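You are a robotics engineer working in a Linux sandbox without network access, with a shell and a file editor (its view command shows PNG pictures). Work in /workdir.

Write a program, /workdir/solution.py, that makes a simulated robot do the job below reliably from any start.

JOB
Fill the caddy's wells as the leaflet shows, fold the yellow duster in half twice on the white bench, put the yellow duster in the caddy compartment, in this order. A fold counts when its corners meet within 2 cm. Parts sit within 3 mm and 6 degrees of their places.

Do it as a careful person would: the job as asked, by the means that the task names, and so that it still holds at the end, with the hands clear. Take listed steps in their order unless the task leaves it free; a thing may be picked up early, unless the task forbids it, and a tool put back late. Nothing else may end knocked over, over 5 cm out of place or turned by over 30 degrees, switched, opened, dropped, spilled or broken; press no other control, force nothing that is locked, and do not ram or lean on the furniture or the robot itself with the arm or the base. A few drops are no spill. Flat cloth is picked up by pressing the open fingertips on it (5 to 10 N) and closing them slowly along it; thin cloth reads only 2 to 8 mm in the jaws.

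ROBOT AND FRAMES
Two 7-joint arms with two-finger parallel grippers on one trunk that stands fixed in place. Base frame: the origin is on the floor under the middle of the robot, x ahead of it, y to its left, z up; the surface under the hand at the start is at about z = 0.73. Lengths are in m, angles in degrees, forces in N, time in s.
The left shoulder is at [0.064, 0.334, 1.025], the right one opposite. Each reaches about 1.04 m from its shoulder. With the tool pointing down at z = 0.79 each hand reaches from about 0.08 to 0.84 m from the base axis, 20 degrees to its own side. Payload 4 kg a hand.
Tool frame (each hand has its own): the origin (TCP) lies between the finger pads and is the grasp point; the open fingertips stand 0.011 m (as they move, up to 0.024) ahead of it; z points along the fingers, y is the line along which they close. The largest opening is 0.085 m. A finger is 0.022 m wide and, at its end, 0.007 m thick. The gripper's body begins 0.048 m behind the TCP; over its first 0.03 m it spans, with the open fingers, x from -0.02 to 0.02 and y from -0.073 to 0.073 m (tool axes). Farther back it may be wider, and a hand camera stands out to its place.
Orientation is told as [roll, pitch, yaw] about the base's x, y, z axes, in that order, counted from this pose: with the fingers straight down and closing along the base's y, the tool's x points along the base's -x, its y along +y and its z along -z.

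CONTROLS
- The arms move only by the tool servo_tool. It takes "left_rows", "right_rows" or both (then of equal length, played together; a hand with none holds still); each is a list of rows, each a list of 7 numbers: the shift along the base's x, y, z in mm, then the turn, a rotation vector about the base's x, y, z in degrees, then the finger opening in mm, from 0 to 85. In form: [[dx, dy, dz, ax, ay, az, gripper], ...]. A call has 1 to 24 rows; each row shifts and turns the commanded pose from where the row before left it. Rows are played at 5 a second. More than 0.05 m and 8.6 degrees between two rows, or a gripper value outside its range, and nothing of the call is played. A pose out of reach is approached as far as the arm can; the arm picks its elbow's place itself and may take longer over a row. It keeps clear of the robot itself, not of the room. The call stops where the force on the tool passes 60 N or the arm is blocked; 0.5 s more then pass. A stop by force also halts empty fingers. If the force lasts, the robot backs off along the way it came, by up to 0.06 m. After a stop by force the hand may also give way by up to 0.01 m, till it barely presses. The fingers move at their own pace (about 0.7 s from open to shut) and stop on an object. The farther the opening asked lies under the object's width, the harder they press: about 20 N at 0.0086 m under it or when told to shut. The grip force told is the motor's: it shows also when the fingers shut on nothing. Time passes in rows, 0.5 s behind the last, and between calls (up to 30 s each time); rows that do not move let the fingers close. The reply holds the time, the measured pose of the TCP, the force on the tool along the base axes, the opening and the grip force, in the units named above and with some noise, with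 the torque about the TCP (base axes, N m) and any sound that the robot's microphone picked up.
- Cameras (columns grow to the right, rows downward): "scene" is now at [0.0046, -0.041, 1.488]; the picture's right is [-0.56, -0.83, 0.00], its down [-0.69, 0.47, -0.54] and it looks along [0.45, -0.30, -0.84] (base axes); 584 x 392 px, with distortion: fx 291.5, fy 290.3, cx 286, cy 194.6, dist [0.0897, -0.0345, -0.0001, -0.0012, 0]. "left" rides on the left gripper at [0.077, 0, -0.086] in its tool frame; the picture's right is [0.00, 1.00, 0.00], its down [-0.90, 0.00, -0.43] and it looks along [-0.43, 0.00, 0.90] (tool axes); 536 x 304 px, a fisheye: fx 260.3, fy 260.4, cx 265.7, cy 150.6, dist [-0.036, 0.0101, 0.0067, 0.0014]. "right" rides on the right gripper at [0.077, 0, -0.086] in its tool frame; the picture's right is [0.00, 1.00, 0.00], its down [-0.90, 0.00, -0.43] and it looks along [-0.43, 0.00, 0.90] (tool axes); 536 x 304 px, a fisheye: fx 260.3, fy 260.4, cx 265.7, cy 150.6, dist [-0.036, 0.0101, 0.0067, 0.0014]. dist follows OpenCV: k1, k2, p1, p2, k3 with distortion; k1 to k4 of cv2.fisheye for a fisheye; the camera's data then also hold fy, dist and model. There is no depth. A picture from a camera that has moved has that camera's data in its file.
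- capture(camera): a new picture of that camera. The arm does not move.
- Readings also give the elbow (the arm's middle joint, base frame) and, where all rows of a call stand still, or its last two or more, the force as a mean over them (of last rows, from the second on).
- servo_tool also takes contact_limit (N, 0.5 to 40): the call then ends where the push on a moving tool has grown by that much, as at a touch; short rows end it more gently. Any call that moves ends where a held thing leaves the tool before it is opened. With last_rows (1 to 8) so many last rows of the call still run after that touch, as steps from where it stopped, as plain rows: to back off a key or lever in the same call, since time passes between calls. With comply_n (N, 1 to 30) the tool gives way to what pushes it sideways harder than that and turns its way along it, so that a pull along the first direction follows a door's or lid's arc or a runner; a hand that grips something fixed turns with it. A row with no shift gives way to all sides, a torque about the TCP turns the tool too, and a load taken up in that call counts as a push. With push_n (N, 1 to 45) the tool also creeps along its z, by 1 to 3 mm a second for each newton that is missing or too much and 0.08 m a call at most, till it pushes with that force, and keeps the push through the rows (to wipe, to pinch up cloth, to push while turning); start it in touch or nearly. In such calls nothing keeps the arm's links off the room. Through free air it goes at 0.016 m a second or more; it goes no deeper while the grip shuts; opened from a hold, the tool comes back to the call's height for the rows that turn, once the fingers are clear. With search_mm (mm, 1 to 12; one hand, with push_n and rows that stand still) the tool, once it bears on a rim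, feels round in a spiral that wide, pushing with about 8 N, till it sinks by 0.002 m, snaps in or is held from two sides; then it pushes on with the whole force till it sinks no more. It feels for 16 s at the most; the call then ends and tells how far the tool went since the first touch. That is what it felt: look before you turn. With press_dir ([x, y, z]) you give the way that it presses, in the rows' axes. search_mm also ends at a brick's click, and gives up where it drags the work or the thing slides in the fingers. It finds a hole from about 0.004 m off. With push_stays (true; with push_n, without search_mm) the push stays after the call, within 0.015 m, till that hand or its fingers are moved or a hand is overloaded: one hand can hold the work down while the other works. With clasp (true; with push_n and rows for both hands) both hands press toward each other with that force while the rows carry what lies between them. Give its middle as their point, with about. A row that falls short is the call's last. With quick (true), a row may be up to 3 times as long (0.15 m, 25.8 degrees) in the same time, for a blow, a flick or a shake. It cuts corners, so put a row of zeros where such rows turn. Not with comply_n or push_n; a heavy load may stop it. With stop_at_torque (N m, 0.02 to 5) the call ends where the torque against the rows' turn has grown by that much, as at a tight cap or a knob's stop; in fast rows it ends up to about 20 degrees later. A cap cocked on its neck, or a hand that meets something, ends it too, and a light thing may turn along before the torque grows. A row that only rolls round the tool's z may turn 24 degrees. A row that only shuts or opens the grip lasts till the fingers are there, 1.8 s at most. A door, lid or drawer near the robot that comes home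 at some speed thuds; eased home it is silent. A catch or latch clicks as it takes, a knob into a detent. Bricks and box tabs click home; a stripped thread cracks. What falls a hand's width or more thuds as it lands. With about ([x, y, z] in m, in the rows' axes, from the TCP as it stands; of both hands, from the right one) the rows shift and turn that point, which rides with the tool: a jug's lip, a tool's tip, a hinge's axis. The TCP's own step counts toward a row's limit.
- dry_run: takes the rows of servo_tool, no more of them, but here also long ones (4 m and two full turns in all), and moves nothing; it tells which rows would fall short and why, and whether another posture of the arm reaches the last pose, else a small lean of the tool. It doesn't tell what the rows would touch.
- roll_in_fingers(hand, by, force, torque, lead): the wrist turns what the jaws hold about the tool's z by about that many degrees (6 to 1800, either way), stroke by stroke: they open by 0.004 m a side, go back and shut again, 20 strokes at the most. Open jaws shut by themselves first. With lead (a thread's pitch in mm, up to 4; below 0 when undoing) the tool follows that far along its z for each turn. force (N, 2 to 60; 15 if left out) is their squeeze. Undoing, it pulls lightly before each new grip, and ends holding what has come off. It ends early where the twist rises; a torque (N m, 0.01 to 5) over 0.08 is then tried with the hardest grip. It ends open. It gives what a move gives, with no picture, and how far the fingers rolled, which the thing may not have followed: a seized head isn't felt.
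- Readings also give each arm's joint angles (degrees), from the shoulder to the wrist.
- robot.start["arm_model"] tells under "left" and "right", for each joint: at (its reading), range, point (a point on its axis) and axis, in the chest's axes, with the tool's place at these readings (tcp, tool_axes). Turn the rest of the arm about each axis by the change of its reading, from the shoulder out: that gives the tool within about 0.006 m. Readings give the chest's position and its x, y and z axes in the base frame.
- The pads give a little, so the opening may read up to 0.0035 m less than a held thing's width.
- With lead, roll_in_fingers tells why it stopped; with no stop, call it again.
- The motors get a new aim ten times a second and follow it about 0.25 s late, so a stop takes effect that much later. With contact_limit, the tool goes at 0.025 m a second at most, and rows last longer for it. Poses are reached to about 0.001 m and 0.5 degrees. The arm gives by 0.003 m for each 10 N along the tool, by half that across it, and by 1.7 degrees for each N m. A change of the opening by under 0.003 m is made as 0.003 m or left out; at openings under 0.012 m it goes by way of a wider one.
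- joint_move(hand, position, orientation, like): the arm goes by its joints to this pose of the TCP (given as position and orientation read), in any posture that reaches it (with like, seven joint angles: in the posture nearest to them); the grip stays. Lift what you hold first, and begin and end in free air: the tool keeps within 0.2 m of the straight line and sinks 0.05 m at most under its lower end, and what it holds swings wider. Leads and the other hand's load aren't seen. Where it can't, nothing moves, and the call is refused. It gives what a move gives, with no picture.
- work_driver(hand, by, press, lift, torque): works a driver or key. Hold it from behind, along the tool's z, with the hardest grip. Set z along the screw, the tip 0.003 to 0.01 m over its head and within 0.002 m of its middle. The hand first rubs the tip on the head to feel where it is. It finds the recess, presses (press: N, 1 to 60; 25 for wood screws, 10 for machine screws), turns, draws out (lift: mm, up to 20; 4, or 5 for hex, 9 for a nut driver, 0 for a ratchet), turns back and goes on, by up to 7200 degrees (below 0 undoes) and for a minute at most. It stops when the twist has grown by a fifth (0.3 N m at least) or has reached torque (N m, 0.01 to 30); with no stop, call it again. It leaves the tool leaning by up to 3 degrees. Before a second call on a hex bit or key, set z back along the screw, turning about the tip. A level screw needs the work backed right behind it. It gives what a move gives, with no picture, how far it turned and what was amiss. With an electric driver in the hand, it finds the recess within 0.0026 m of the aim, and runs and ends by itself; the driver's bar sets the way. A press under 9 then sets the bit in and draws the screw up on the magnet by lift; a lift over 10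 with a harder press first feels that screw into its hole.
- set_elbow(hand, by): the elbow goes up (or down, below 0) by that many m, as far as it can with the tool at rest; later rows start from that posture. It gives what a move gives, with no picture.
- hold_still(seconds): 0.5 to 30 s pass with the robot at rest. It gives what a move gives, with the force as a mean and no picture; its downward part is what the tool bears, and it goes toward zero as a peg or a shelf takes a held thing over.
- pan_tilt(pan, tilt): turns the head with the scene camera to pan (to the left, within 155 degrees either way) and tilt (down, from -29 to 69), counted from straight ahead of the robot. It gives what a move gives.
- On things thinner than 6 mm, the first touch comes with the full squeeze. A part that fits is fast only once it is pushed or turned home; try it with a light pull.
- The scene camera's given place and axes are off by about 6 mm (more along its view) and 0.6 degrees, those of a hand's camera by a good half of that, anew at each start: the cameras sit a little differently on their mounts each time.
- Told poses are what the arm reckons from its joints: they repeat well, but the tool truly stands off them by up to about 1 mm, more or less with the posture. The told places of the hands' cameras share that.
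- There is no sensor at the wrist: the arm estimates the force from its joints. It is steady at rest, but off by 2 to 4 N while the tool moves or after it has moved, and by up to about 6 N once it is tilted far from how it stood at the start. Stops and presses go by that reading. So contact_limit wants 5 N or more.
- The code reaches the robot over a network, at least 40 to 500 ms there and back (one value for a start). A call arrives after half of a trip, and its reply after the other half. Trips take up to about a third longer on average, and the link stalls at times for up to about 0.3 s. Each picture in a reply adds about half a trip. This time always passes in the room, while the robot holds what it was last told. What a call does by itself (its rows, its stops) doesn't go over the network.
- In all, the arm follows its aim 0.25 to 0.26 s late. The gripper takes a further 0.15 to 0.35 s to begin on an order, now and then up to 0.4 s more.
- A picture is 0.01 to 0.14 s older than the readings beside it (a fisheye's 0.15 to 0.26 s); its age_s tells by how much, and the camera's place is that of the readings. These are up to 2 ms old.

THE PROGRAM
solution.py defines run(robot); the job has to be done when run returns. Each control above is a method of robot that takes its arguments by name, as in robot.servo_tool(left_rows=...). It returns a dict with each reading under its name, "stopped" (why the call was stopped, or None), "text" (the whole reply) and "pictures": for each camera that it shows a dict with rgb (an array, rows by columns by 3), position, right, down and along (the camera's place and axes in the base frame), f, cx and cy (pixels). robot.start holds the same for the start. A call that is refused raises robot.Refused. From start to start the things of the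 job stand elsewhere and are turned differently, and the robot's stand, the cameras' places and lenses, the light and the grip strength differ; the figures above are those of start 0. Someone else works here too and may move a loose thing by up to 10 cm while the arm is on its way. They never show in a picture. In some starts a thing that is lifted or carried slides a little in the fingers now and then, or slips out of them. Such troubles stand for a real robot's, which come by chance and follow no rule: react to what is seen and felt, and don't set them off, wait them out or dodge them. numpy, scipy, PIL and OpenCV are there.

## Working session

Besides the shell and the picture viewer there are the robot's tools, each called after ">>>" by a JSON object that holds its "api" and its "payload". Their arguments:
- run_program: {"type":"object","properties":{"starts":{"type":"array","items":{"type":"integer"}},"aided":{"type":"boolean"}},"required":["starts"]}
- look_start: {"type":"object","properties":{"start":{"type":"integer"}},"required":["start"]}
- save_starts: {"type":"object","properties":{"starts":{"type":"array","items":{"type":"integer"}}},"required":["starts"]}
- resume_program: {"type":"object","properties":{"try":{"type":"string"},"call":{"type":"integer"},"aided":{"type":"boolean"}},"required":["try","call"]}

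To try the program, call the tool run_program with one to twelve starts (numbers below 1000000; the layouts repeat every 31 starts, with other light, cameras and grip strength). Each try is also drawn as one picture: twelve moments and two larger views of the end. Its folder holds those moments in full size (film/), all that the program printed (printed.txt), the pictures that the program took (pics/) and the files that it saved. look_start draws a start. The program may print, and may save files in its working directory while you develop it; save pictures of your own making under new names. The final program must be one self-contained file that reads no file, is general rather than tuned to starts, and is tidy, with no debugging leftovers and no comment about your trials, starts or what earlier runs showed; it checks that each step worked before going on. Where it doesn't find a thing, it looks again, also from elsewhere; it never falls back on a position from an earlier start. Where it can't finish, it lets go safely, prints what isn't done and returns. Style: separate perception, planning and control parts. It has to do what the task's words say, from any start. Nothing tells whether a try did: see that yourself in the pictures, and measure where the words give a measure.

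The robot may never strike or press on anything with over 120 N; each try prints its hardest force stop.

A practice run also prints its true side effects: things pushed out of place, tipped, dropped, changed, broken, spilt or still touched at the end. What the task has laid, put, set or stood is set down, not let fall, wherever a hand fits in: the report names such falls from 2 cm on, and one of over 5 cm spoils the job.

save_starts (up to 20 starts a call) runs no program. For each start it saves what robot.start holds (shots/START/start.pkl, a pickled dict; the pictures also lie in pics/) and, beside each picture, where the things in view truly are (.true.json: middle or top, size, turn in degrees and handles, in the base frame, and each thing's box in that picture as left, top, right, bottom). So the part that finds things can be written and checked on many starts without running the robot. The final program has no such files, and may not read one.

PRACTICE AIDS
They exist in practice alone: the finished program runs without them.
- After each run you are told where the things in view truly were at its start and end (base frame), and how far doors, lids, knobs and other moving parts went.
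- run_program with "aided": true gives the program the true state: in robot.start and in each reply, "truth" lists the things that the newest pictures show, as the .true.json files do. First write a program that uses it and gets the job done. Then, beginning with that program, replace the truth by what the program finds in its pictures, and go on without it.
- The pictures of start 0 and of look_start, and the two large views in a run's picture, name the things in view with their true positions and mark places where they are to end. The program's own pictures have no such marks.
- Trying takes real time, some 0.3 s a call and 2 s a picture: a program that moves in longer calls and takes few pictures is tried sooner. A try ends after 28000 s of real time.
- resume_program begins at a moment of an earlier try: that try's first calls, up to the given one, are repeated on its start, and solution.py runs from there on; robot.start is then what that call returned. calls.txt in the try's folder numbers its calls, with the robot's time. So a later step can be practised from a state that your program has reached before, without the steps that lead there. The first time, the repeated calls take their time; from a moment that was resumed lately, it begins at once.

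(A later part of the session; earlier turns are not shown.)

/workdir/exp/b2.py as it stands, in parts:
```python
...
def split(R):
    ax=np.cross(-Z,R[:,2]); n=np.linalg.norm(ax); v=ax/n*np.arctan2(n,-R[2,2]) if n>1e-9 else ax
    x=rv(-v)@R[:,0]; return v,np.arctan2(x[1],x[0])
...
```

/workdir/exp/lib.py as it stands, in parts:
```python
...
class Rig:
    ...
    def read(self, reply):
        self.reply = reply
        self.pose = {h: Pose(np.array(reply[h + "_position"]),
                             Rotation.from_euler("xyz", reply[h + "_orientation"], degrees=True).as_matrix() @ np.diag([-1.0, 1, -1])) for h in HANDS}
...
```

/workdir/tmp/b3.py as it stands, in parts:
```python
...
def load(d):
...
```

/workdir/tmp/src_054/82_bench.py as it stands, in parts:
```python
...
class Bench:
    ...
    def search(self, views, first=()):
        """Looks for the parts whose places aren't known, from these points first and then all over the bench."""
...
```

```bash
cd /workdir && grep -n "REL\|FLANKS\|PRESS\|FIRM\|SIZE\|GATHERED\|CORNER" runs/055_start704/log.txt | tail -32; echo; grep -n "REL\|FLANKS\|PRESS\|FIRM\|SIZE\|GATHERED\|CORNER" runs/055_start705/log.txt | tail -32; ls runs/056_start713/pics | tail -40
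```

```text
129: 488.0 PRESS [(np.float64(-1.9), 0, np.float64(6.2))]
132: 496.7 REL dragged (-232 -29 1) (-242 -279 1) (9 -293 1) (20 -43 1) max 357 top 1 
139: 510.4 REL flat (-232 -29 1) (-242 -279 1) (9 -293 1) (20 -43 1) max 357 top 1 
140: 518.4 PRESS [(np.float64(-2.0), 9, np.float64(5.7)), (np.float64(-1.7), 9, np.float64(6.4))]
141: 527.3 GATHERED [array([-4.5, -0.3,  7. ]), array([-0.7, -2.2,  7.8])]
142: 535.1 FIRM [1.9, 1.9]
143: 536.3 FLANKS [106.  105.5 109.  105.5]
144: 536.3 REL pinched (-214 -30 1) (-225 -279 1) (-6 -291 1) (1 -42 1) max 334 top 16 [105, 110, 111, 108]
148: 563.5 REL fold1 (-286 -42 1) (-282 -291 1) (-265 -293 1) (-279 -44 1) max 252 top 20 gap 17
153: 587.2 REL swung (-287 -175 1) (-37 -160 1) (-38 -147 1) (-286 -168 1) max 251 top 21 gap 12
154: 587.2 SIZE [-1.  8.  6.  3.]
158: 601.3 PRESS [(np.float64(-1.7), 0, np.float64(5.8))]
163: 613.9 REL dragged (-323 -175 -2) (-73 -165 1) (-73 -153 1) (-322 -168 -3) max 251 top 13 
169: 625.9 REL low (-323 -175 -2) (-73 -165 1) (-73 -153 1) (-322 -168 -3) max 251 top 13 
171: 633.4 REL clamped (-324 -174 3) (-73 -165 1) (-73 -153 1) (-322 -168 2) max 252 top 13 
172: 641.6 CORNER (-149 -171) (-155 -171) [-5.9125  0.4426  0.    ]
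173: 641.6 REL arch (-276 -176 117) (-155 -171 1) (-153 -159 1) (-319 -145 103) max 195 top 117 
174: 647.2 REL laid2 (-156 -172 25) (-150 -171 1) (-151 -160 1) (-161 -166 23) max 27 top 27 
178: 656.9 REL fold2 (-146 -174 2) (-149 -171 1) (-149 -160 1) (-154 -170 3) max 14 top 15 
179: 656.9 SIZE [ 3.  8. -4.  6.]
182: 672.0 PRESS [(np.float64(-0.8), 0, np.float64(6.7))]
185: 688.6 REL twisted (-323 -106 -1) (-321 -109 -1) (-319 -121 -5) (-315 -111 2) max 16 top 16 
191: 702.5 REL low (-323 -106 -1) (-321 -109 -1) (-319 -121 -5) (-315 -111 2) max 16 top 16 
193: 710.3 REL clamped (-321 -106 11) (-318 -109 9) (-317 -120 8) (-313 -112 11) max 15 top 16 
195: 715.7 REL hang3 (-222 -102 157) (-226 -106 154) (-226 -116 157) (-220 -108 152) max 15 top 157 
198: 733.9 REL laid (-246 107 42) (-239 104 36) (-229 101 38) (-239 110 40) max 18 top 48 
202: 745.8 REL end (-244 86 18) (-237 89 16) (-229 86 16) (-241 97 18) max 16 top 46 
203: 745.8 SIZE [  1. -30.   5.  -1.]

386_right.json
386_right.png
389_right.json
389_right.png
399_left.json
399_left.png
400_right.json
400_right.png
412_left.json
412_left.png
413_right.json
413_right.png
435_right.json
435_right.png
439_right.json
439_right.png
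451_right.json
451_right.png
454_right.json
454_right.png
459_right.json
459_right.png
470_right.json
470_right.png
480_right.json
480_right.png
484_right.json
484_right.png
498_right.json
498_right.png
505_right.json
505_right.png
520_right.json
520_right.png
530_right.json
530_right.png
534_right.json
534_right.png
538_right.json
538_right.pnggrep: runs/055_start705/log.txt: No such file or directory
```

```bash
cd /workdir && for s in 055_start704 054_start682 055_start706 055_start703 055_start712; do echo $s; grep -h "REL \(pinched\|fold1\|swung\|fold2\|end\)\|FIRM\|GATHERED\|FLANKS\|SIZE" runs/$s/log.txt; done; sed -n 395,470p runs/056_start713/calls.txt | cut -c1-110 | grep -n capture
```

```text
055_start704
 527.3 GATHERED [array([-4.5, -0.3,  7. ]), array([-0.7, -2.2,  7.8])]
 535.1 FIRM [1.9, 1.9]
 536.3 FLANKS [106.  105.5 109.  105.5]
 536.3 REL pinched (-214 -30 1) (-225 -279 1) (-6 -291 1) (1 -42 1) max 334 top 16 [105, 110, 111, 108]
 563.5 REL fold1 (-286 -42 1) (-282 -291 1) (-265 -293 1) (-279 -44 1) max 252 top 20 gap 17
 587.2 REL swung (-287 -175 1) (-37 -160 1) (-38 -147 1) (-286 -168 1) max 251 top 21 gap 12
 587.2 SIZE [-1.  8.  6.  3.]
 656.9 REL fold2 (-146 -174 2) (-149 -171 1) (-149 -160 1) (-154 -170 3) max 14 top 15 
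 656.9 SIZE [ 3.  8. -4.  6.]
 745.8 REL end (-244 86 18) (-237 89 16) (-229 86 16) (-241 97 18) max 16 top 46 
 745.8 SIZE [  1. -30.   5.  -1.]
054_start682
 478.7 GATHERED [array([-1.6, -1.7,  6.9]), array([-0.2,  1.5,  5.8])]
 482.1 FIRM [2.0, 2.0]
 483.2 FLANKS [105.5 105.  109.5 106. ]
 483.2 REL pinched (-256 44 1) (-280 -204 1) (-61 -226 1) (-43 23 1) max 333 top 17 [105, 109, 111, 109]
 512.8 REL fold1 (-286 -84 1) (-282 -334 1) (-265 -336 1) (-277 -87 1) max 253 top 21 gap 17
 535.2 REL swung (-295 -212 1) (-45 -206 1) (-45 -194 1) (-293 -203 1) max 251 top 20 gap 12
 535.2 SIZE [-0.  9.  0.  1.]
 599.2 REL fold2 (-66 -214 2) (-69 -211 1) (-71 -200 1) (-71 -206 3) max 15 top 15 
 599.2 SIZE [ 2.  8. -2.  3.]
 683.3 REL end (-233 102 17) (-225 105 16) (-216 104 16) (-226 111 18) max 17 top 36 
 683.3 SIZE [-12.  -3.   4.   2.]
055_start706
 526.2 GATHERED [array([-0.3,  1.2,  5.5]), array([-1.5,  0.7,  4.3])]
 534.0 FIRM [1.9, 1.9]
 535.1 FLANKS [106.  105.5 108.5 105. ]
 535.1 REL pinched (-230 -37 1) (-207 -286 1) (12 -267 1) (-16 -19 1) max 333 top 16 [104, 111, 111, 108]
 561.3 REL fold1 (-284 -30 1) (-285 -280 1) (-279 -276 1) (-277 -31 1) max 250 top 19 gap 7
 586.5 REL swung (-295 -155 1) (-44 -159 2) (-47 -158 1) (-295 -145 1) max 251 top 15 gap 9
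 586.5 SIZE [-1.  3.  2.  1.]
 656.9 REL fold2 (-151 -166 3) (-153 -164 2) (-156 -161 1) (-153 -157 4) max 9 top 16 
 656.9 SIZE [ 2.  0. -6.  6.]
 740.3 REL end (-209 307 17) (-205 305 16) (-204 302 16) (-202 299 19) max 11 top 35 
 740.3 SIZE [-10.   6.   6.  -6.]
055_start703
 393.1 GATHERED [array([ 1.1, -1.9,  4.6]), array([-1. , -0.6,  6.8])]
 400.6 FIRM [2.1, 2.3]
 401.7 FLANKS [104.5 105.  108.  105.5]
 401.7 REL pinched (-189 4 1) (-193 -245 1) (26 -249 1) (25 0 1) max 332 top 16 [105, 109, 112, 107]
 427.1 REL fold1 (-286 -2 1) (-284 -253 2) (-280 -248 1) (-277 -4 1) max 250 top 17 gap 8
 449.2 REL swung (-295 -125 2) (-45 -129 2) (-49 -129 1) (-298 -115 1) max 253 top 14 gap 10
 449.2 SIZE [-2.  2.  1.  1.]
 511.4 REL fold2 (-155 -140 2) (-152 -134 2) (-157 -134 1) (-155 -131 3) max 9 top 20 
 511.4 SIZE [-2.  3. -6.  6.]
 590.4 REL end (-240 113 17) (-231 110 17) (-231 115 16) (-233 120 18) max 10 top 35 
 590.4 SIZE [-5. -0.  4.  0.]
055_start712
 508.9 GATHERED [array([-2.1,  0.4,  6.7]), array([-2. ,  0.5,  7.2])]
 516.6 FIRM [2.4, 2.1]
 517.8 FLANKS [105.  104.5 108.  106.5]
 517.8 REL pinched (-274 8 1) (-280 -242 1) (-61 -249 1) (-61 1 1) max 334 top 17 [105, 109, 110, 109]
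 546.8 REL fold1 (-286 -114 1) (-284 -364 1) (-280 -360 1) (-272 -113 1) max 251 top 20 gap 14
 570.1 REL swung (-295 -239 2) (-45 -243 2) (-49 -241 1) (-297 -224 1) max 253 top 14 gap 15
 570.1 SIZE [-1.  4. -1.  5.]
 640.4 REL fold2 (-70 -269 3) (-73 -266 2) (-77 -265 1) (-72 -258 4) max 11 top 17 
 640.4 SIZE [ 0. -1. -5.  2.]
 727.5 REL end (-230 104 18) (-225 106 17) (-224 110 16) (-222 110 19) max 10 top 34 
 727.5 SIZE [-10.  -4.   5.   4.]
7:401 656.6 s capture
10:404 659.7 s capture
15:409 665.5 s capture
26:420 687.4 s capture
35:429 704.2 s capture
39:433 711.3 s capture
52:446 737.1 s capture
59:453 747.0 s capture
73:467 777.1 s capture
```

```bash
cd /workdir && ls runs/055_start704/v_* | tail -22 | xargs -n1 basename | tr '\n' ' '; echo; ls runs/055_start706/v_* | tail -22 | xargs -n1 basename | tr '\n' ' '; echo; ls runs/056_start729/pics/*.png | tail -22 | xargs -n1 basename | tr '\n' ' '; head -30 tmp/plan.py
```

```text
v_370_right.pkl v_379_right.pkl v_382_right.pkl v_386_right.pkl v_398_right.pkl v_401_right.pkl v_406_right.pkl v_409_right.pkl v_415_right.pkl v_419_right.pkl v_422_right.pkl v_429_right.pkl v_434_right.pkl v_447_right.pkl v_453_right.pkl v_456_right.pkl v_462_right.pkl v_464_right.pkl v_469_right.pkl v_472_right.pkl v_479_right.pkl v_482_right.pkl 
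v_385_right.pkl v_395_right.pkl v_399_right.pkl v_404_right.pkl v_415_right.pkl v_419_right.pkl v_426_right.pkl v_429_right.pkl v_435_right.pkl v_439_right.pkl v_442_right.pkl v_449_right.pkl v_453_right.pkl v_465_right.pkl v_470_right.pkl v_473_right.pkl v_479_right.pkl v_481_right.pkl v_487_right.pkl v_490_right.pkl v_498_right.pkl v_501_right.pkl 
445_right.png 450_right.png 462_right.png 465_right.png 473_left.png 474_right.png 486_left.png 487_right.png 508_right.png 511_right.png 515_right.png 527_right.png 530_right.png 535_right.png 547_right.png 556_right.png 560_right.png 574_right.png 580_right.png 594_right.png 603_right.png 606_right.png from dev import *
import time
SC=pickle.load(open('tmp/sc23.pkl','rb'))
def truth_scene(s):
    T=tab.truth(s); B=tframe(T['white bench']); t=T.get('polishing kit leaflet'); L=moved(tframe(t,.73),-tframe(t).R[:,0]*.0945) if t else Pose(place(B,[.095,.03,0]),B.R)
    sc=Scene(B,tframe(T['wooden caddy'],CADDY_TOP),L); t=T.get('polishing project board'); sc.board=tframe(t) if t else Pose(place(B,[-.095,.18,0]),B.R)
    for p in PARTS:
        t=T[p.name]; sc.parts[p]=Pose(*SC[s][4][p.name]) if t['tilt']>10 else upright(*t['centre'][:2],t['foot_top_z'][0],0)
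    return sc
if __name__=='__main__':
  for s in (map(int,sys.argv[1:]) if sys.argv[1:] else range(31)):
    sc=truth_scene(s); rolls={h:0 for h in HANDS}; hc={h:0 for h in HANDS}; o=[]; t0=time.time()
    for k,p in enumerate(PARTS):
        for n in range(6):
            R=next_transfers(sc,p,Hands(rolls,hc))
            if not R: o.append('NONE'); break
            t=R[0]; hold=hold_of(t.pick,sc.parts[t.part]); o.append('%s%s%s %.1f t%d/%d'%(t.part.name[0],'W' if t.to_well else 'C',t.hand[0],t.cost,round(np.degrees(np.arcsin(t.pick.R[2,0]))),round(hold_tilt(hold))))
            hc={h:1.5*(h!=t.hand) for h in HANDS}; rolls[t.hand]=wrist_roll(t.hand,t.put); sc.parts[t.part]=compose(t.put,hold)
            if t.to_well: break
        sc.filled.append(p); sc.parts[p]=sc.seat(k)
    print(s,' | '.join(o),round(time.time()-t0,1))
```

```bash
cd /workdir && cat > tmp/m1.py <<'P'
import pickle,glob,sys,numpy as np,cv2,re
rows=[]
for run in sys.argv[1:]:
    L=open(f'runs/{run}/log.txt').read().split('\n'); t0=float(next(l for l in L if 'REL pinched' in l).split()[0])
    ims=[]
    for f in sorted(glob.glob(f'runs/{run}/v_*right.pkl')):
        d=pickle.load(open(f,'rb'))
        if d['time']>=t0-2 and len(ims)<4:
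            im=np.asarray(d['pic']['rgb'])[:,:,::-1].copy(); cv2.putText(im,'%s %s %.0f'%(run[-3:],f[-13:-10],d['time']-t0),(10,20),0,.5,(0,0,255),1); ims.append(im)
    rows.append(np.hstack([i[:,60:476] for i in ims]))
cv2.imwrite('tmp/m1.png',np.vstack(rows))
P
PYTHONPATH=tmp:$PYTHONPATH python3 tmp/m1.py 055_start704 054_start682 055_start706 055_start703
```

```text
(no output)
```

View /workdir/tmp/m1.png

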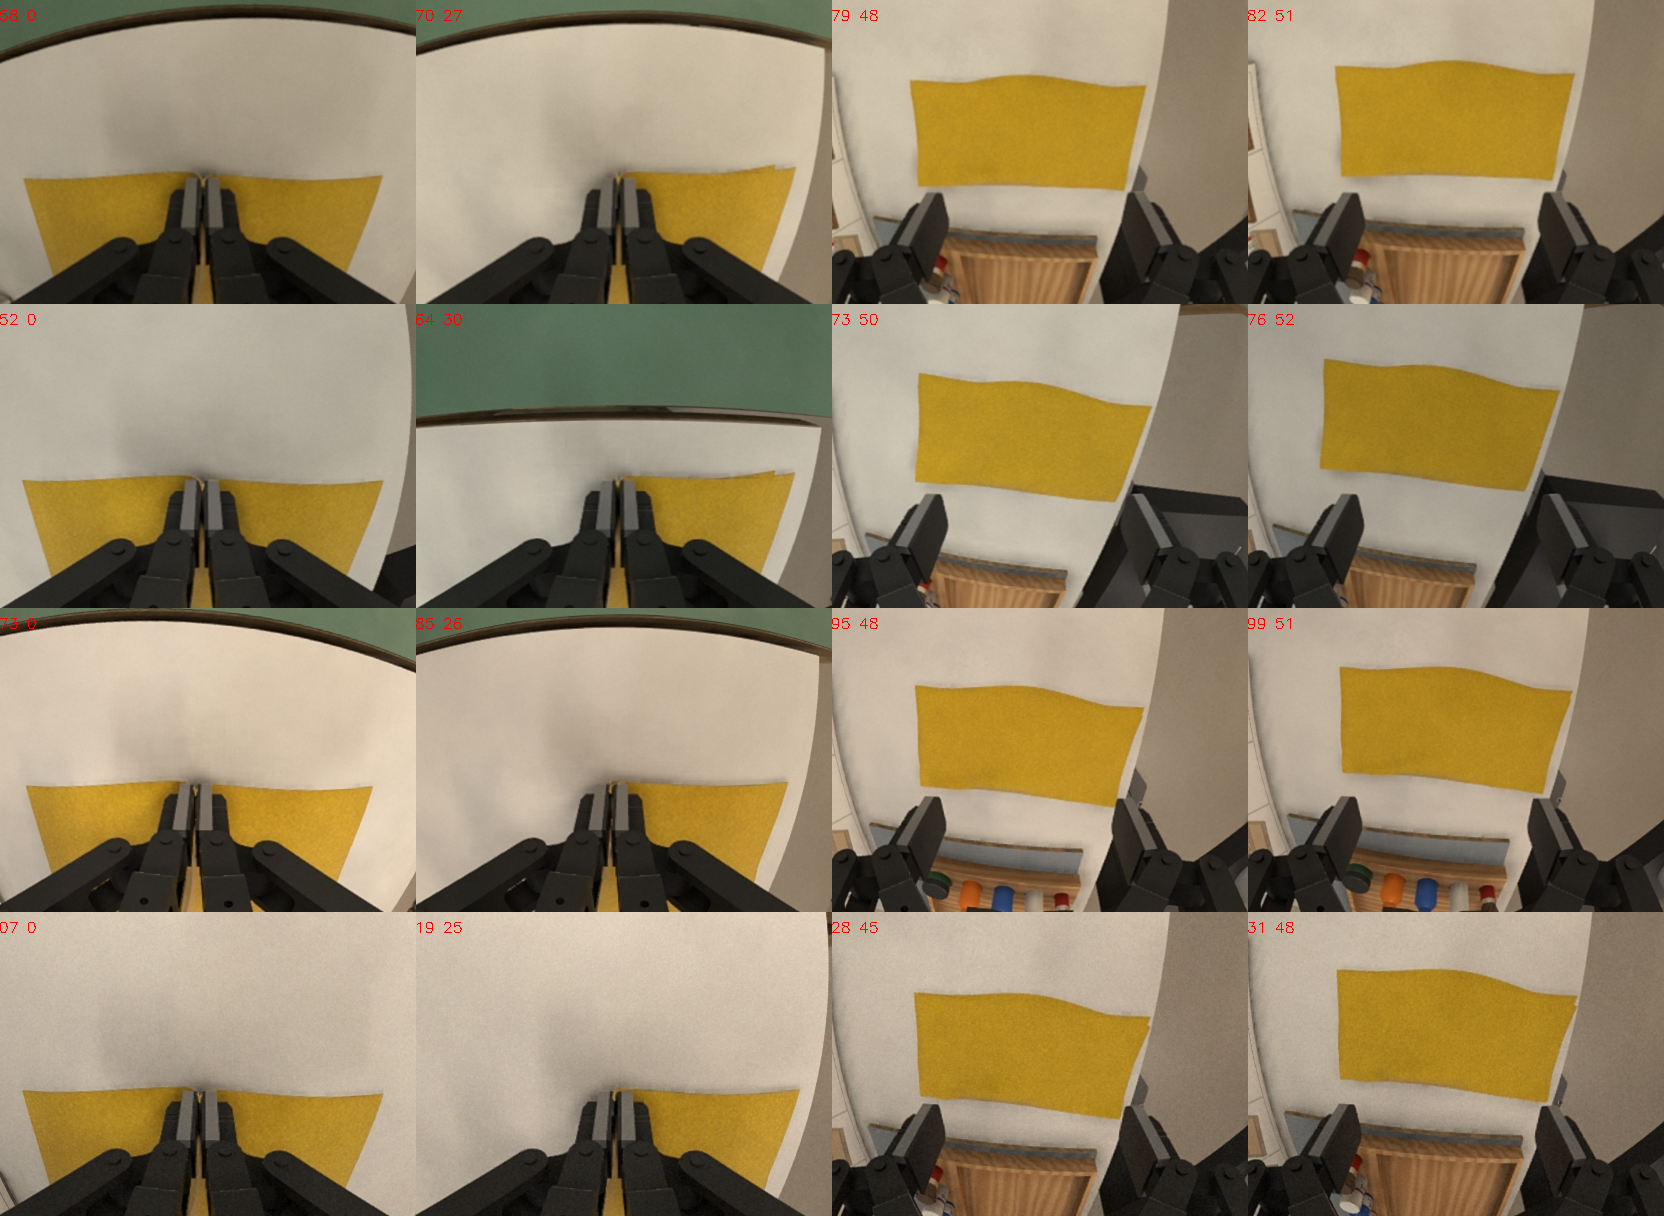

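```bash
cd /workdir && cat > tmp/g2.py <<'P'
import glob,re,sys,numpy as np
def corners(l): return np.array([list(map(int,m.split())) for m in re.findall(r'\((-?\d+ -?\d+ -?\d+)\)',l)])
A=[];B=[]
for f in sorted(sum([glob.glob('runs/%s_*/log.txt'%r) for r in sys.argv[1:]],[])):
    L=open(f).read().split('\n'); g=lambda t:next((l for l in L[::-1] if t in l),None)
    if not g('REL end') or 'not seen' in g('REL end') or 'not seen' in g('REL fold2'): continue
    c0=corners(g('REL pinched')); far=np.argsort(c0[:,0])[2:]; near=np.argsort(c0[:,0])[:2]
    fl,fr=far[np.argsort(-c0[far,1])]; nl,nr=near[np.argsort(-c0[near,1])]; o=[nl,fl,nr,fr]
    fw=np.array(list(map(float,re.search(r'\[(.*?)\]',g(' STOW '))[1].split())))[:2]
    R=-np.array([fw,[-fw[1],fw[0]]])
    c2=corners(g('REL fold2'))[o][:,:2]; c2=c2-c2[2]
    c3=corners(g('REL end'))[o][:,:2]; c3=(c3-c3[2])@R.T
    sp=lambda c:np.linalg.norm(c[:,None]-c,axis=2).max()
    A.append(c2);B.append(c3)
    print(f[5:17],'fold2',*[('(%3d %3d)'%tuple(c)) for c in c2[[0,1,3]]],'%4.1f'%sp(c2),'| end',*[('(%3d %3d)'%tuple(c)) for c in c3[[0,1,3]].round()],'%4.1f'%sp(c3),fw.round(1),g('REL end').split('top')[1],g('SIZE').split('SIZE')[1])
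A=np.array(A);B=np.array(B); print(A.mean(0).round(1).tolist(),A.std(0).round(1).tolist()); print(B.mean(0).round(1).tolist(),B.std(0).round(1).tolist())
np.save('tmp/ends.npy',np.array([A,B]))
P
python3 tmp/g2.py 052 053 054 055
```

```text
Traceback (most recent call last):
  File "/workdir/tmp/g2.py", line 7, in <module>
    c0=corners(g('REL pinched')); far=np.argsort(c0[:,0])[2:]; near=np.argsort(c0[:,0])[:2]
  File "/workdir/tmp/g2.py", line 2, in corners
    def corners(l): return np.array([list(map(int,m.split())) for m in re.findall(r'\((-?\d+ -?\d+ -?\d+)\)',l)])
                                                                       ~~~~~~~~~~^^^^^^^^^^^^^^^^^^^^^^^^^^^^^^
TypeError: expected string or bytes-like object, got 'NoneType'
```

```bash
cd /workdir && sed -i "s/if not g('REL end') or/if not g('REL end') or not g('REL pinched') or not g('REL fold2') or not g(' STOW ') or/" tmp/g2.py && python3 tmp/g2.py 051 052 053 054 055
```

```text
053_start612 fold2 (  1   3) ( -2  10) ( -2   2) 10.2 | end (  0  -1) ( -8   5) ( -7   1) 10.0 [0. 1.]  35   [-9. -4.  6.  6.]
053_start626 fold2 (  0  -4) (  0   5) ( -4   1)  9.0 | end (  0  -4) ( -5   5) ( -5   2) 10.3 [ 1.  -0.1]  34   [-7.  8.  5. -3.]
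053_start656 fold2 (  7   0) (  3   8) ( -4   2) 11.2 | end (  3  -2) ( -5   5) ( -4   1) 10.8 [1.  0.1]  37   [-10.   8.   9.  -8.]
053_start660 fold2 (  3  -3) (  1   8) ( -5   2) 11.2 | end (  0  -4) ( -5   4) ( -5   2)  9.4 [0. 1.]  35   [-13.  -1.   6.   2.]
053_start662 fold2 (  6  -5) (  5   2) ( -4   3) 12.8 | end (  5  -8) ( -2  -1) ( -4   3) 14.2 [0. 1.]  34   [-12.   5.   5.   1.]
053_start663 fold2 (  8   0) (  6   9) ( -4   1) 12.8 | end (  5  -1) ( -2   4) ( -4   0)  9.1 [-0.1  1. ]  34   [-13.  -3.   8.   1.]
053_start664 fold2 (  4   0) (  1  10) ( -3   5) 10.4 | end (  3  -2) ( -5   5) ( -1   4) 10.8 [-0.1  1. ]  36   [-11.  -1.   5.   5.]
053_start666 fold2 (  0  -4) ( -3   5) ( -3   4)  9.5 | end ( -1  -9) ( -9  -1) ( -4   3) 12.4 [-0.  1.]  32   [-3. -1.  4.  2.]
053_start669 fold2 (  0  -2) ( -1   7) ( -4   2)  9.1 | end (  0  -6) ( -8   2) ( -5   1) 11.3 [0. 1.]  36   [-12.  -0.   4.   4.]
053_start671 fold2 (  4  -3) (  2   6) ( -3   3)  9.2 | end (  3  -5) ( -4   2) ( -3   3) 10.0 [-0.  1.]  34   [-9. -0.  4.  5.]
054_start667 fold2 (  4  -9) (  3   1) ( -3   1) 12.2 | end (  5 -10) ( -3  -1) ( -5   1) 14.2 [0.1 1. ]  34   [-13.   4.   5.   1.]
054_start682 fold2 (  3  -3) ( -2   5) ( -2  11) 14.9 | end (  3  -8) ( -6  -1) (  1   9) 17.1 [0. 1.]  36   [-12.  -3.   4.   2.]
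054_start683 fold2 (  6  -3) (  3   4) ( -3   3) 10.8 | end (  6  -6) ( -3  -1) ( -2   3) 12.0 [0. 1.]  33   [-10.  -1.   4.   3.]
054_start684 fold2 ( -1  -2) ( -1   6) ( -4   1)  8.0 | end ( -2  -6) ( -7   2) ( -6   1)  9.4 [-0.  1.]  34   [-4. -2.  5.  2.]
054_start685 fold2 (  5  -1) (  0   7) ( -2   4)  9.4 | end (  4  -2) ( -5   5) ( -1   3) 11.4 [0. 1.]  34   [-10.  -4.   4.   6.]
054_start686 fold2 (  3  -2) (  0   6) ( -2   3)  8.5 | end (  2  -5) ( -6   3) ( -3   3) 11.3 [0. 1.]  34   [-10.   0.   4.   5.]
054_start689 fold2 (  0  -3) ( -1   6) ( -3   1)  9.1 | end (  0  -5) ( -7   2) ( -4   0)  9.9 [-0.  1.]  33   [-8. -4.  6.  3.]
054_start690 fold2 (  2  -1) (  1   8) ( -4   2)  9.1 | end (  2  -2) ( -3   4) ( -4   2)  7.8 [-0.  1.]  34   [-9.  1.  5.  0.]
054_start692 fold2 (  4  -3) (  3   5) ( -3   2)  8.6 | end (  5  -3) ( -2   2) ( -3   2)  9.4 [-0.1  1. ]  36   [-16.   5.   6.   2.]
054_start696 fold2 ( -1  -3) ( -2   8) ( -4   2) 11.0 | end ( -2  -6) ( -8   3) ( -5   1) 10.8 [0. 1.]  36   [-3. -2.  5.  1.]
054_start699 fold2 (  1  -2) ( -1   6) ( -4   1)  8.2 | end (  2  -5) ( -6   2) ( -2   1) 10.6 [-0.  1.]  34   [-5. -3.  7.  4.]
055_start688 fold2 (  5  -4) (  4   6) ( -3   1) 10.0 | end (  3  -3) ( -2   5) ( -4   2)  9.4 [ 1.  -0.1]  36   [-5. 13.  5. -8.]
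055_start701 fold2 (  0  -6) ( -2   3) ( -3   0)  9.2 | end ( -3 -10) (-10  -2) ( -5   0) 10.1 [-0.2  1. ]  38   [-0.  6.  5.  2.]
055_start702 fold2 (  3  -2) (  2   8) ( -5   1) 10.0 | end (  3  -4) ( -5   2) ( -4   0) 10.0 [-0.  1.]  35   [-12.   0.   5.   5.]
055_start703 fold2 ( -3  -6) ( -3   3) ( -5   0)  9.0 | end ( -3  -9) (-10  -2) ( -5   0) 10.2 [-0.  1.]  35   [-5. -0.  4.  0.]
055_start704 fold2 (  3  -3) ( -5   1) (  0  11) 14.3 | end (  3  -7) ( -8  -4) (  3   8) 16.3 [-0.  1.]  46   [  1. -30.   5.  -1.]
055_start706 fold2 (  2  -2) (  0   7) ( -3   3)  9.2 | end (  4  -2) ( -3   6) ( -1   3) 10.6 [ 1.  -0.1]  35   [-10.   6.   6.  -6.]
055_start707 fold2 ( -2  -1) ( -4   8) ( -3   2)  9.2 | end ( -3  -4) (-10   3) ( -4   2) 10.4 [0. 1.]  34   [-9. -6.  4.  3.]
055_start708 fold2 ( 10  -3) (  8   5) ( -3   3) 14.3 | end (  7  -2) ( -1   3) ( -3   2) 10.8 [0. 1.]  37   [-15.   5.   6.   2.]
055_start709 fold2 (  8  -4) (  5   4) ( -3   3) 13.0 | end (  8  -5) ( -1   0) ( -3   3) 13.6 [0. 1.]  37   [-16.   3.   8.   4.]
055_start710 fold2 (  3  -8) (  0   1) ( -5   3) 13.6 | end (  2  -8) ( -4  -1) ( -4   2) 11.7 [ 1. -0.]  35   [-2.  9.  6. -3.]
055_start711 fold2 (  4  -1) (  1   7) ( -4   4)  9.4 | end (  3  -2) ( -6   5) ( -2   4) 11.4 [-0.  1.]  36   [-12.  -2.   4.   6.]
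055_start712 fold2 (  3  -3) (  1   8) ( -4   1) 11.2 | end (  2  -5) ( -4   3) ( -4   1) 10.0 [-0.  1.]  34   [-10.  -4.   5.   4.]
[[2.9, -2.8], [0.7, 5.8], [0.0, 0.0], [-3.4, 2.7]] [[3.0, 2.3], [2.9, 2.4], [0.0, 0.0], [1.0, 2.4]]
[[2.1, -4.9], [-5.3, 2.0], [0.0, 0.0], [-3.4, 2.2]] [[2.8, 2.5], [2.6, 2.6], [0.0, 0.0], [2.0, 2.0]]
```

```bash
cd /workdir && python3 - <<'P'
import numpy as np
A,B=np.load('tmp/ends.npy')
B=np.concatenate([B,[[[-2,-7],[-12,0],[0,0],[-2,12]]]])
sp=lambda c:np.linalg.norm(c[:,:,None]-c[:,None],axis=3).max((1,2))
for dx in (-1,0,1,2):
  for dy in (0,2,3,4,5):
    d=np.array([[dx,dy],[dx,dy],[0,0],[0,0]]); a,b=sp(A+d),sp(B+d)
    print(dx,dy,'fold2 mean %.1f max %.1f | end mean %.1f max %.1f'%(a.mean(),a.max(),b.mean(),b.max()))
P
cat src/80_rig.py src/82_bench.py
```

```text
-1 0 fold2 mean 10.3 max 14.6 | end mean 11.3 max 19.0
-1 2 fold2 mean 10.3 max 13.5 | end mean 10.9 max 17.0
-1 3 fold2 mean 10.5 max 14.2 | end mean 10.8 max 16.0
-1 4 fold2 mean 11.0 max 15.0 | end mean 10.9 max 15.0
-1 5 fold2 mean 11.7 max 15.8 | end mean 11.1 max 14.1
0 0 fold2 mean 10.5 max 14.9 | end mean 11.3 max 19.0
0 2 fold2 mean 10.5 max 14.1 | end mean 10.9 max 17.0
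0 3 fold2 mean 10.7 max 14.9 | end mean 10.8 max 16.0
0 4 fold2 mean 11.2 max 15.6 | end mean 10.8 max 15.0
0 5 fold2 mean 11.8 max 16.4 | end mean 10.9 max 14.0
1 0 fold2 mean 10.9 max 15.2 | end mean 11.5 max 19.0
1 2 fold2 mean 10.7 max 14.9 | end mean 11.1 max 17.0
1 3 fold2 mean 11.0 max 15.6 | end mean 10.9 max 16.0
1 4 fold2 mean 11.5 max 16.3 | end mean 10.8 max 15.0
1 5 fold2 mean 12.1 max 17.0 | end mean 10.8 max 14.0
2 0 fold2 mean 11.2 max 16.2 | end mean 11.8 max 19.1
2 2 fold2 mean 11.1 max 15.6 | end mean 11.3 max 17.1
2 3 fold2 mean 11.4 max 16.3 | end mean 11.1 max 16.1
2 4 fold2 mean 11.9 max 17.0 | end mean 11.0 max 15.1
2 5 fold2 mean 12.4 max 17.7 | end mean 11.0 max 14.1
# --------------------------------------------------------------------------------------
# Control: the arms and their cameras
# --------------------------------------------------------------------------------------

MOST_ROWS = 24
DOWN = [0.0, 0.0, -1.0]
TOOL_AT_ZERO = [-1.0, 1.0, -1.0]


class Setback(Exception):
    """A step did not work; the message tells which."""


class Rig:
    """Both arms, with what they read and what they were last told."""

    def __init__(self, robot):
        self.robot = robot
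        self._read(robot.start)
        self.aim = dict(self.pose)
        self.opening = {hand: min(self.width(hand), WIDE_OPEN) for hand in HANDS}
        self.mount = {hand: np.zeros(6) for hand in HANDS}
        self.at_rest = True

    def _read(self, reply):
        self.reply = reply
        self.pose = {hand: Pose(np.array(reply[hand + "_position"]),
                                Rotation.from_euler("xyz", reply[hand + "_orientation"], degrees=True).as_matrix()
                                * TOOL_AT_ZERO) for hand in HANDS}

    def _act(self, reply):
        self._read(reply)
        self.at_rest = False

    def width(self, hand):
        return self.reply[hand + "_gripper_width"]

    def last_joint(self, hand):
        return np.radians(self.reply[hand + "_joint angles"][6]) * -SIDE[hand]

    def wait(self, seconds=0.5):
        self._read(self.robot.hold_still(seconds=seconds))

    def turn_head(self, pan, tilt):
        self._read(self.robot.pan_tilt(pan=pan, tilt=tilt))
        self.wait()

    def rest(self):
        """Waits until neither the arms nor the fingers move."""
        for _ in range(6):
            if self.at_rest:
                break
            before = {hand: (self.pose[hand], self.width(hand)) for hand in HANDS}
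            self.wait()
            self.at_rest = all(length(self.pose[hand].p - pose.p) < 0.0008 and abs(self.width(hand) - width) < 0.0005
                               and length(turn_vector(self.pose[hand].R @ pose.R.T)) < 0.006
                               for hand, (pose, width) in before.items())

    def settle(self, *hands):
        """In free air: takes the poses reached as the ones to go on from."""
        self.rest()
        self.aim.update({hand: self.pose[hand] for hand in hands})

    def view_of(self, camera, picture):
        if camera not in HANDS:
            return View(picture)
        return View(picture, self.pose[camera], self.width(camera), self.mount[camera])

    def look(self, camera):
        self.rest()
        return self.view_of(camera, self.robot.capture(camera=camera)["pictures"][camera])

    def _rows(self, hand, track):
        lasts = [self.aim[hand]] + [pose for pose, _ in track]
        return [np.r_[(pose.p - last.p) * 1000, np.degrees(turn_vector(pose.R @ last.R.T)), opening * 1000].tolist()
                for last, (pose, opening) in zip(lasts, track)]

    def _astray(self, hands):
        return any(length(self.pose[hand].p - self.aim[hand].p) > 0.009
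                   or length(turn_vector(self.pose[hand].R @ self.aim[hand].R.T)) > 0.08 for hand in hands)

    def play(self, tracks, **options):
        """Plays lists of (pose, opening) by hand, and tells why they were stopped, if they were."""
        tracks = playable(self.aim, tracks)
        for first in range(0, max(map(len, tracks.values())), MOST_ROWS):
            piece = {hand: track[first:first + MOST_ROWS] for hand, track in tracks.items()}
            self._act(self.robot.servo_tool(**{hand + "_rows": self._rows(hand, piece[hand]) for hand in piece}, **options))
            for hand in piece:
                self.aim[hand], self.opening[hand] = piece[hand][-1]
            stopped = self.reply["stopped"]
            if not stopped and "push_n" not in options and self._astray(tracks):
                self.rest()
                stopped = "the arm fell short" if self._astray(tracks) else None
            if stopped:
                self.aim.update({hand: self.pose[hand] for hand in tracks})
                return stopped
        return None

    def follow(self, ways, opening=None, **options):
        """Plays lists of poses by hand, with one more row at the end for the arm to catch up."""
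        return self.play({hand: [(pose, self.opening[hand] if opening is None else opening) for pose in way + way[-1:]]
                          for hand, way in ways.items()}, **options)

    def move(self, goals, step=ROW_SHIFT, opening=None, **options):
        """Straight to nearby poses."""
        return self.follow({hand: in_rows([self.aim[hand], goal], step) for hand, goal in goals.items()}, opening, **options)

    def shift(self, hands, by, step=ROW_SHIFT, **options):
        return self.move({hand: moved(self.aim[hand], by) for hand in hands}, step, **options)

    def grip(self, hands, opening, rows=2, **options):
        return self.play({hand: [(self.aim[hand], opening)] * rows for hand in hands}, **options)

    def press(self, hands, force, rows=2, **options):
        """Creeps straight down until the tools push with this force, and goes on from where they end."""
        self.play({hand: [(self.aim[hand], self.opening[hand])] * rows for hand in hands}, push_n=force, press_dir=DOWN, **options)
        self.aim.update({hand: self.pose[hand] for hand in hands})

    def is_awry(self, hand):
        """Whether the arm has worked itself into a posture with the elbow out or the wrist bent backward."""
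        joints = self.reply[hand + "_joint angles"]
        return abs(joints[2]) > 35 or abs(joints[4]) > 45 or joints[5] < 0

    def swing_to(self, hand, pose):
        """In free air: goes by the joints to a pose, with the elbow up. Tells whether the robot would."""
        bearing, roll = -SIDE[hand] * np.degrees([heading(shoulder_to_wrist(hand, pose)), wrist_roll(hand, pose)])
        angles = Rotation.from_matrix(pose.R * TOOL_AT_ZERO).as_euler("xyz", degrees=True)
        log('SWING', hand, np.round(self.reply[hand + '_joint angles']))
        try:
            self._act(self.robot.joint_move(hand=hand, position=pose.p.tolist(), orientation=angles.tolist(),
                                            like=[bearing, 25.0, 0.0, 100.0, 0.0, 55.0, roll]))
        except self.robot.Refused:
            log('REFUSED', _tb.format_exc()[-200:].replace('\n', ' | '))
            return False
        self.settle(hand)
        log('SWUNG', hand, np.round(self.reply[hand + "_joint angles"]))
        return True

    def rearrange(self, hand):
        """In free air: brings an arm that is awry back to having its elbow up."""
        if self.is_awry(hand) and not self.swing_to(hand, self.aim[hand]):
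            self._act(self.robot.set_elbow(hand=hand, by=0.4))
            self.settle(hand)

    def corrected(self, hand, goal):
        """The aim for a nearby pose, allowing for what the arm at rest now misses its aim by."""
        aim, pose = self.aim[hand], self.pose[hand]
        return Pose(goal.p + aim.p - pose.p, goal.R @ pose.R.T @ aim.R)

    def would_reach(self, ways):
        """Whether the robot expects to follow these lists of poses from where it stands."""
        count = max(map(len, ways.values()))
        picks = np.unique(np.linspace(0, count - 1, MOST_ROWS).round().astype(int))
        rows = {hand + "_rows": self._rows(hand, [(way[min(k, len(way) - 1)], self.opening[hand]) for k in picks])
                for hand, way in ways.items()}
        return not any("would fall short" in key for key in self.robot.dry_run(**rows))
# --------------------------------------------------------------------------------------
# Control: getting about the bench and looking at it
# --------------------------------------------------------------------------------------

LOOK_HEIGHT, FREE_HEIGHT = 0.92, 0.96
SURVEY = ((0.02, 0.02), (0.02, 0.17), (0.12, 0.31), (0.0, 0.32), (-0.13, 0.32))
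WIDER_SURVEY = ((-0.2, 0.15), (-0.15, 0.0), (-0.17, -0.2), (0.0, -0.2), (-0.05, 0.15), (0.2, 0.32), (-0.2, 0.32))


class Bench:
    """The robot at the bench: what it knows of the scene, and the moves that keep clear of it."""

    def __init__(self, robot):
        self.rig = Rig(robot)
        self.scene = None
        self.calibrated, self.parked = set(), set()
        self.hand = None

    def find_scene(self):
        """Finds the bench, the caddy and the leaflet, turning the head if the first pictures don't show them."""
        views = [self.rig.view_of(camera, picture) for camera, picture in self.rig.robot.start["pictures"].items()]
        for pan, tilt in ((0, 55), (40, 55), (-40, 55), (20, 68), (-20, 68), (None, None)):
            bench = find_bench(views)
            things = bench and (find_caddy(views, bench), find_leaflet(views, bench))
            if things and None not in things:
                self.scene = Scene(bench, *things)
                return
            if pan is not None:
                self.rig.turn_head(pan, tilt)
                views.append(self.rig.look("scene"))
        raise Setback("the bench, the caddy and the leaflet were not all found")

    def way(self, hand, start, goal, joint, opening, load=None):
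        """Rows from start to goal. `load` is a held part, which may slide down, with its pose in the tool frame."""
        skin = hand_skin(round(opening if load is None else span_of(*load), 3))
        if load is not None:
            body = place(load[1], part_skin(load[0], 0.008))
            skin = np.vstack([skin, body, body + [0.0, 0.0, SLIDE_ROOM]])
        return route(Terrain(self.scene, TRAVEL_MARGIN, TRAVEL_MARGIN, load and load[0], WALL_PASS), hand, start, goal, skin, joint)

    def travel(self, hand, goal, opening=None, load=None):
        rig = self.rig
        if opening is not None and abs(opening - rig.opening[hand]) > 0.001:
            rig.grip([hand], opening)
        self.turn_to(hand, goal.p)
        rows = self.way(hand, rig.aim[hand], goal, rig.last_joint(hand), rig.opening[hand], load)
        if rows and rig.is_awry(hand) and not rig.would_reach({hand: rows}):
            self.unwind(hand)
            rows = self.way(hand, rig.aim[hand], goal, rig.last_joint(hand), rig.opening[hand], load)
        stopped = "no free way" if rows is None else rig.follow({hand: rows})
        if stopped:
            raise Setback(f"the {hand} hand did not get there: {stopped}")

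    def unwind(self, hand):
        """Takes the hand up and away from the wall, where its arm is free to find a better posture."""
        rig, bench = self.rig, self.scene.bench
        high = leaned_into_reach(hand, level(rig.aim[hand].p, max(rig.aim[hand].p[2], FREE_HEIGHT)), rig.aim[hand].R)
        back = max(local_to(bench, high.p)[0] + 0.18, 0.0) * bench.R[:, 0]
        log('UNWIND', MM(high.p), np.round(rig.reply[hand + '_joint angles']))
        rig.follow({hand: in_rows([rig.aim[hand], high, leaned_into_reach(hand, high.p - back, high.R)])})
        rig.settle(hand)
        rig.rearrange(hand)

    def park(self, hand):
        """Draws the hand in and swings it out to its own side."""
        if hand not in self.parked:
            rig, bench = self.rig, self.scene.bench
            self.travel(hand, stand_by(hand, bench, heading(rig.aim[hand].p - SHOULDER[hand])))
            aside = stand_by(hand, bench, SIDE[hand] * PARKED)
            if not rig.swing_to(hand, aside):
                self.travel(hand, aside)
            self.parked.add(hand)

    def park_both(self, last):
        self.park(OTHER[last])
        self.park(last)

    def turn_to(self, hand, point):
        """Swings a parked hand round toward a point, so that its arm reaches out in a good posture."""
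        if hand in self.parked:
            self.parked.remove(hand)
            self.rig.swing_to(hand, stand_by(hand, self.scene.bench, heading(point - SHOULDER[hand])))

    def use(self, hand):
        """Makes room for a hand, and the first time finds how its camera sits."""
        self.park(OTHER[hand])
        self.hand = hand
        if hand not in self.calibrated:
            self.calibrate(hand)

    def calibrate(self, hand):
        rig, scene = self.rig, self.scene
        point = level(place(scene.caddy, [0.06, 0.0, 0.0]), 0.87)
        rolls = np.radians([135, 45, -45, -135]) * (1 if wrist_roll(hand, rig.aim[hand]) > 0 else -1)
        views = []
        for roll in rolls:
            side = along(heading(point - SHOULDER[hand]) + roll)
            self.travel(hand, leaned_into_reach(hand, point, tool_frame(side)), WIDE_OPEN)
            views.append(rig.look(hand).without(scene.bodies()))
        caddy, fit = calibrate(views, scene.caddy, scene.empty_wells())
        if share_found(fit) < 0.8:
            again = calibrate(views, find_caddy(views, scene.bench) or caddy, scene.empty_wells())
            caddy, fit = max((caddy, fit), again, key=lambda found: share_found(found[1]))
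        log('CALIBRATED', hand, round(share_found(fit), 2))
        if share_found(fit) < 0.6:
            raise Setback("the caddy was not found from close by")
        scene.move_caddy(caddy)
        rig.mount[hand] = fit.values[4:]
        self.calibrated.add(hand)
        return [view.mounted(rig.mount[hand]) for view in views]

    def follow_caddy(self, view):
        """Brings the caddy's pose up to date from a hand's view, with the head's help if it has been moved.

        Tells how far it stood from where it was last seen.
        """
        scene, before = self.scene, self.scene.caddy
        caddy, fit = refine_caddy([view.without(scene.bodies())], before, scene.empty_wells())
        if share_found(fit) < 0.5:
            scene.move_caddy(find_caddy([view, self.rig.look("scene")], scene.bench, before) or before)
            caddy, fit = refine_caddy([view.without(scene.bodies())], scene.caddy, scene.empty_wells(), (12, 8, 5, 3, 2, 2))
        scene.move_caddy(caddy if share_found(fit) >= 0.5 else before)
        if share_found(fit) < 0.5:
            raise Setback("the caddy was not found")
        return length(place(caddy, rectangle(*CADDY_TOP_FACE)) - place(before, rectangle(*CADDY_TOP_FACE))).max()

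    def look_over(self, point, height=LOOK_HEIGHT, local=(0.0, 0.0, 0.0), side=None):
        """A view with a point of the tool over a point, and if that can be with the camera to this side, or else left or right."""
        hand, now = self.hand, self.rig.aim[self.hand]
        terrain = Terrain(self.scene, TRAVEL_MARGIN, TRAVEL_MARGIN)

        def cost(pose):
            roll = wrist_roll(hand, pose)
            askew = abs(pose.R[:, 0] @ self.scene.bench.R[:, 0]) if side is None else 4 * length(pose.R[:, 0] - side)
            return (abs(roll - wrist_roll(hand, now)) * 0.3 + 10 * (abs(roll) > ROLL_LIMIT) + 4 * length(swing_and_twist(pose.R)[0])
                    + 30 * max(terrain.lift(pose, hand_skin(WIDE_OPEN)), 0) + askew)

        pose = min((leaned_into_reach(hand, level(point, height), tool_frame(along(angle)), local) for angle in HEADINGS[::2]), key=cost)
        lift = max(terrain.lift(pose, hand_skin(WIDE_OPEN)), 0)
        if lift < 0.15:
            self.travel(hand, leaned_into_reach(hand, pose.p + UP * lift, pose.R), WIDE_OPEN)
        return self.rig.look(hand)

    def nearer_hand(self, point):
        return min(HANDS, key=lambda hand: abs(length(level(point - SHOULDER[hand])) - 0.4))

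    def survey(self):
        """Looks the bench over, and tells the order of the parts that the leaflet shows."""
        scene = self.scene
        self.hand = self.nearer_hand(place(scene.bench, [0.0, 0.12, 0.0]))
        self.park_both(self.hand)
        views = self.calibrate(self.hand)
        order = None
        for back, side in ((0.04, 0.0), (0.07, 0.06), (0.07, -0.06), (0.12, 0.0)):
            views.append(self.look_over(place(scene.leaflet, [-back, PLAN_CENTRE[0] + side, 0.0]), 0.91))
            scene.leaflet = find_leaflet(views, scene.bench) or scene.leaflet
            order = read_plan(views, scene.leaflet)
            if order:
                break
        else:
            raise Setback("the leaflet could not be read")
        views += [self.look_over(place(scene.bench, [*stop, 0.0])) for stop in SURVEY]
        past_caddy = [view.without([caddy_box(scene.caddy)]) for view in views]
        scene.bench = refine_bench(past_caddy, scene.bench, (16, 10, 6, 3, 2))
        scene.board = find_board(past_caddy, scene.bench, scene.caddy)
        self.search(views)
        return order

    def search(self, views, first=()):
        """Looks for the parts whose places aren't known, from these points first and then all over the bench."""
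        scene = self.scene
        stops = [*first, *(place(scene.bench, [*stop, 0.0]) for stop in (SURVEY if len(first) else ()) + WIDER_SURVEY)]
        while True:
            if len(views) > 1:
                find_parts(views, scene, min(SURE, LIKELY + 0.02 * len(stops)))
            if not scene.missing():
                return
            if not stops:
                raise Setback("not found: " + ", ".join(part.name for part in scene.missing()))
            views.append(self.look_over(stops.pop(0)))

    def look_again(self, part, everything=False):
        """Forgets where a part was, or all loose parts, and looks for them, first round that part's place."""
        scene = self.scene
        last, (ahead, left) = scene.parts.pop(part).p, scene.bench.R.T[:2]
        if everything:
            scene.parts = {other: scene.parts[other] for other in scene.filled}
        self.search([], [last + 0.05 * left, last - 0.05 * left, last - 0.06 * ahead])
```

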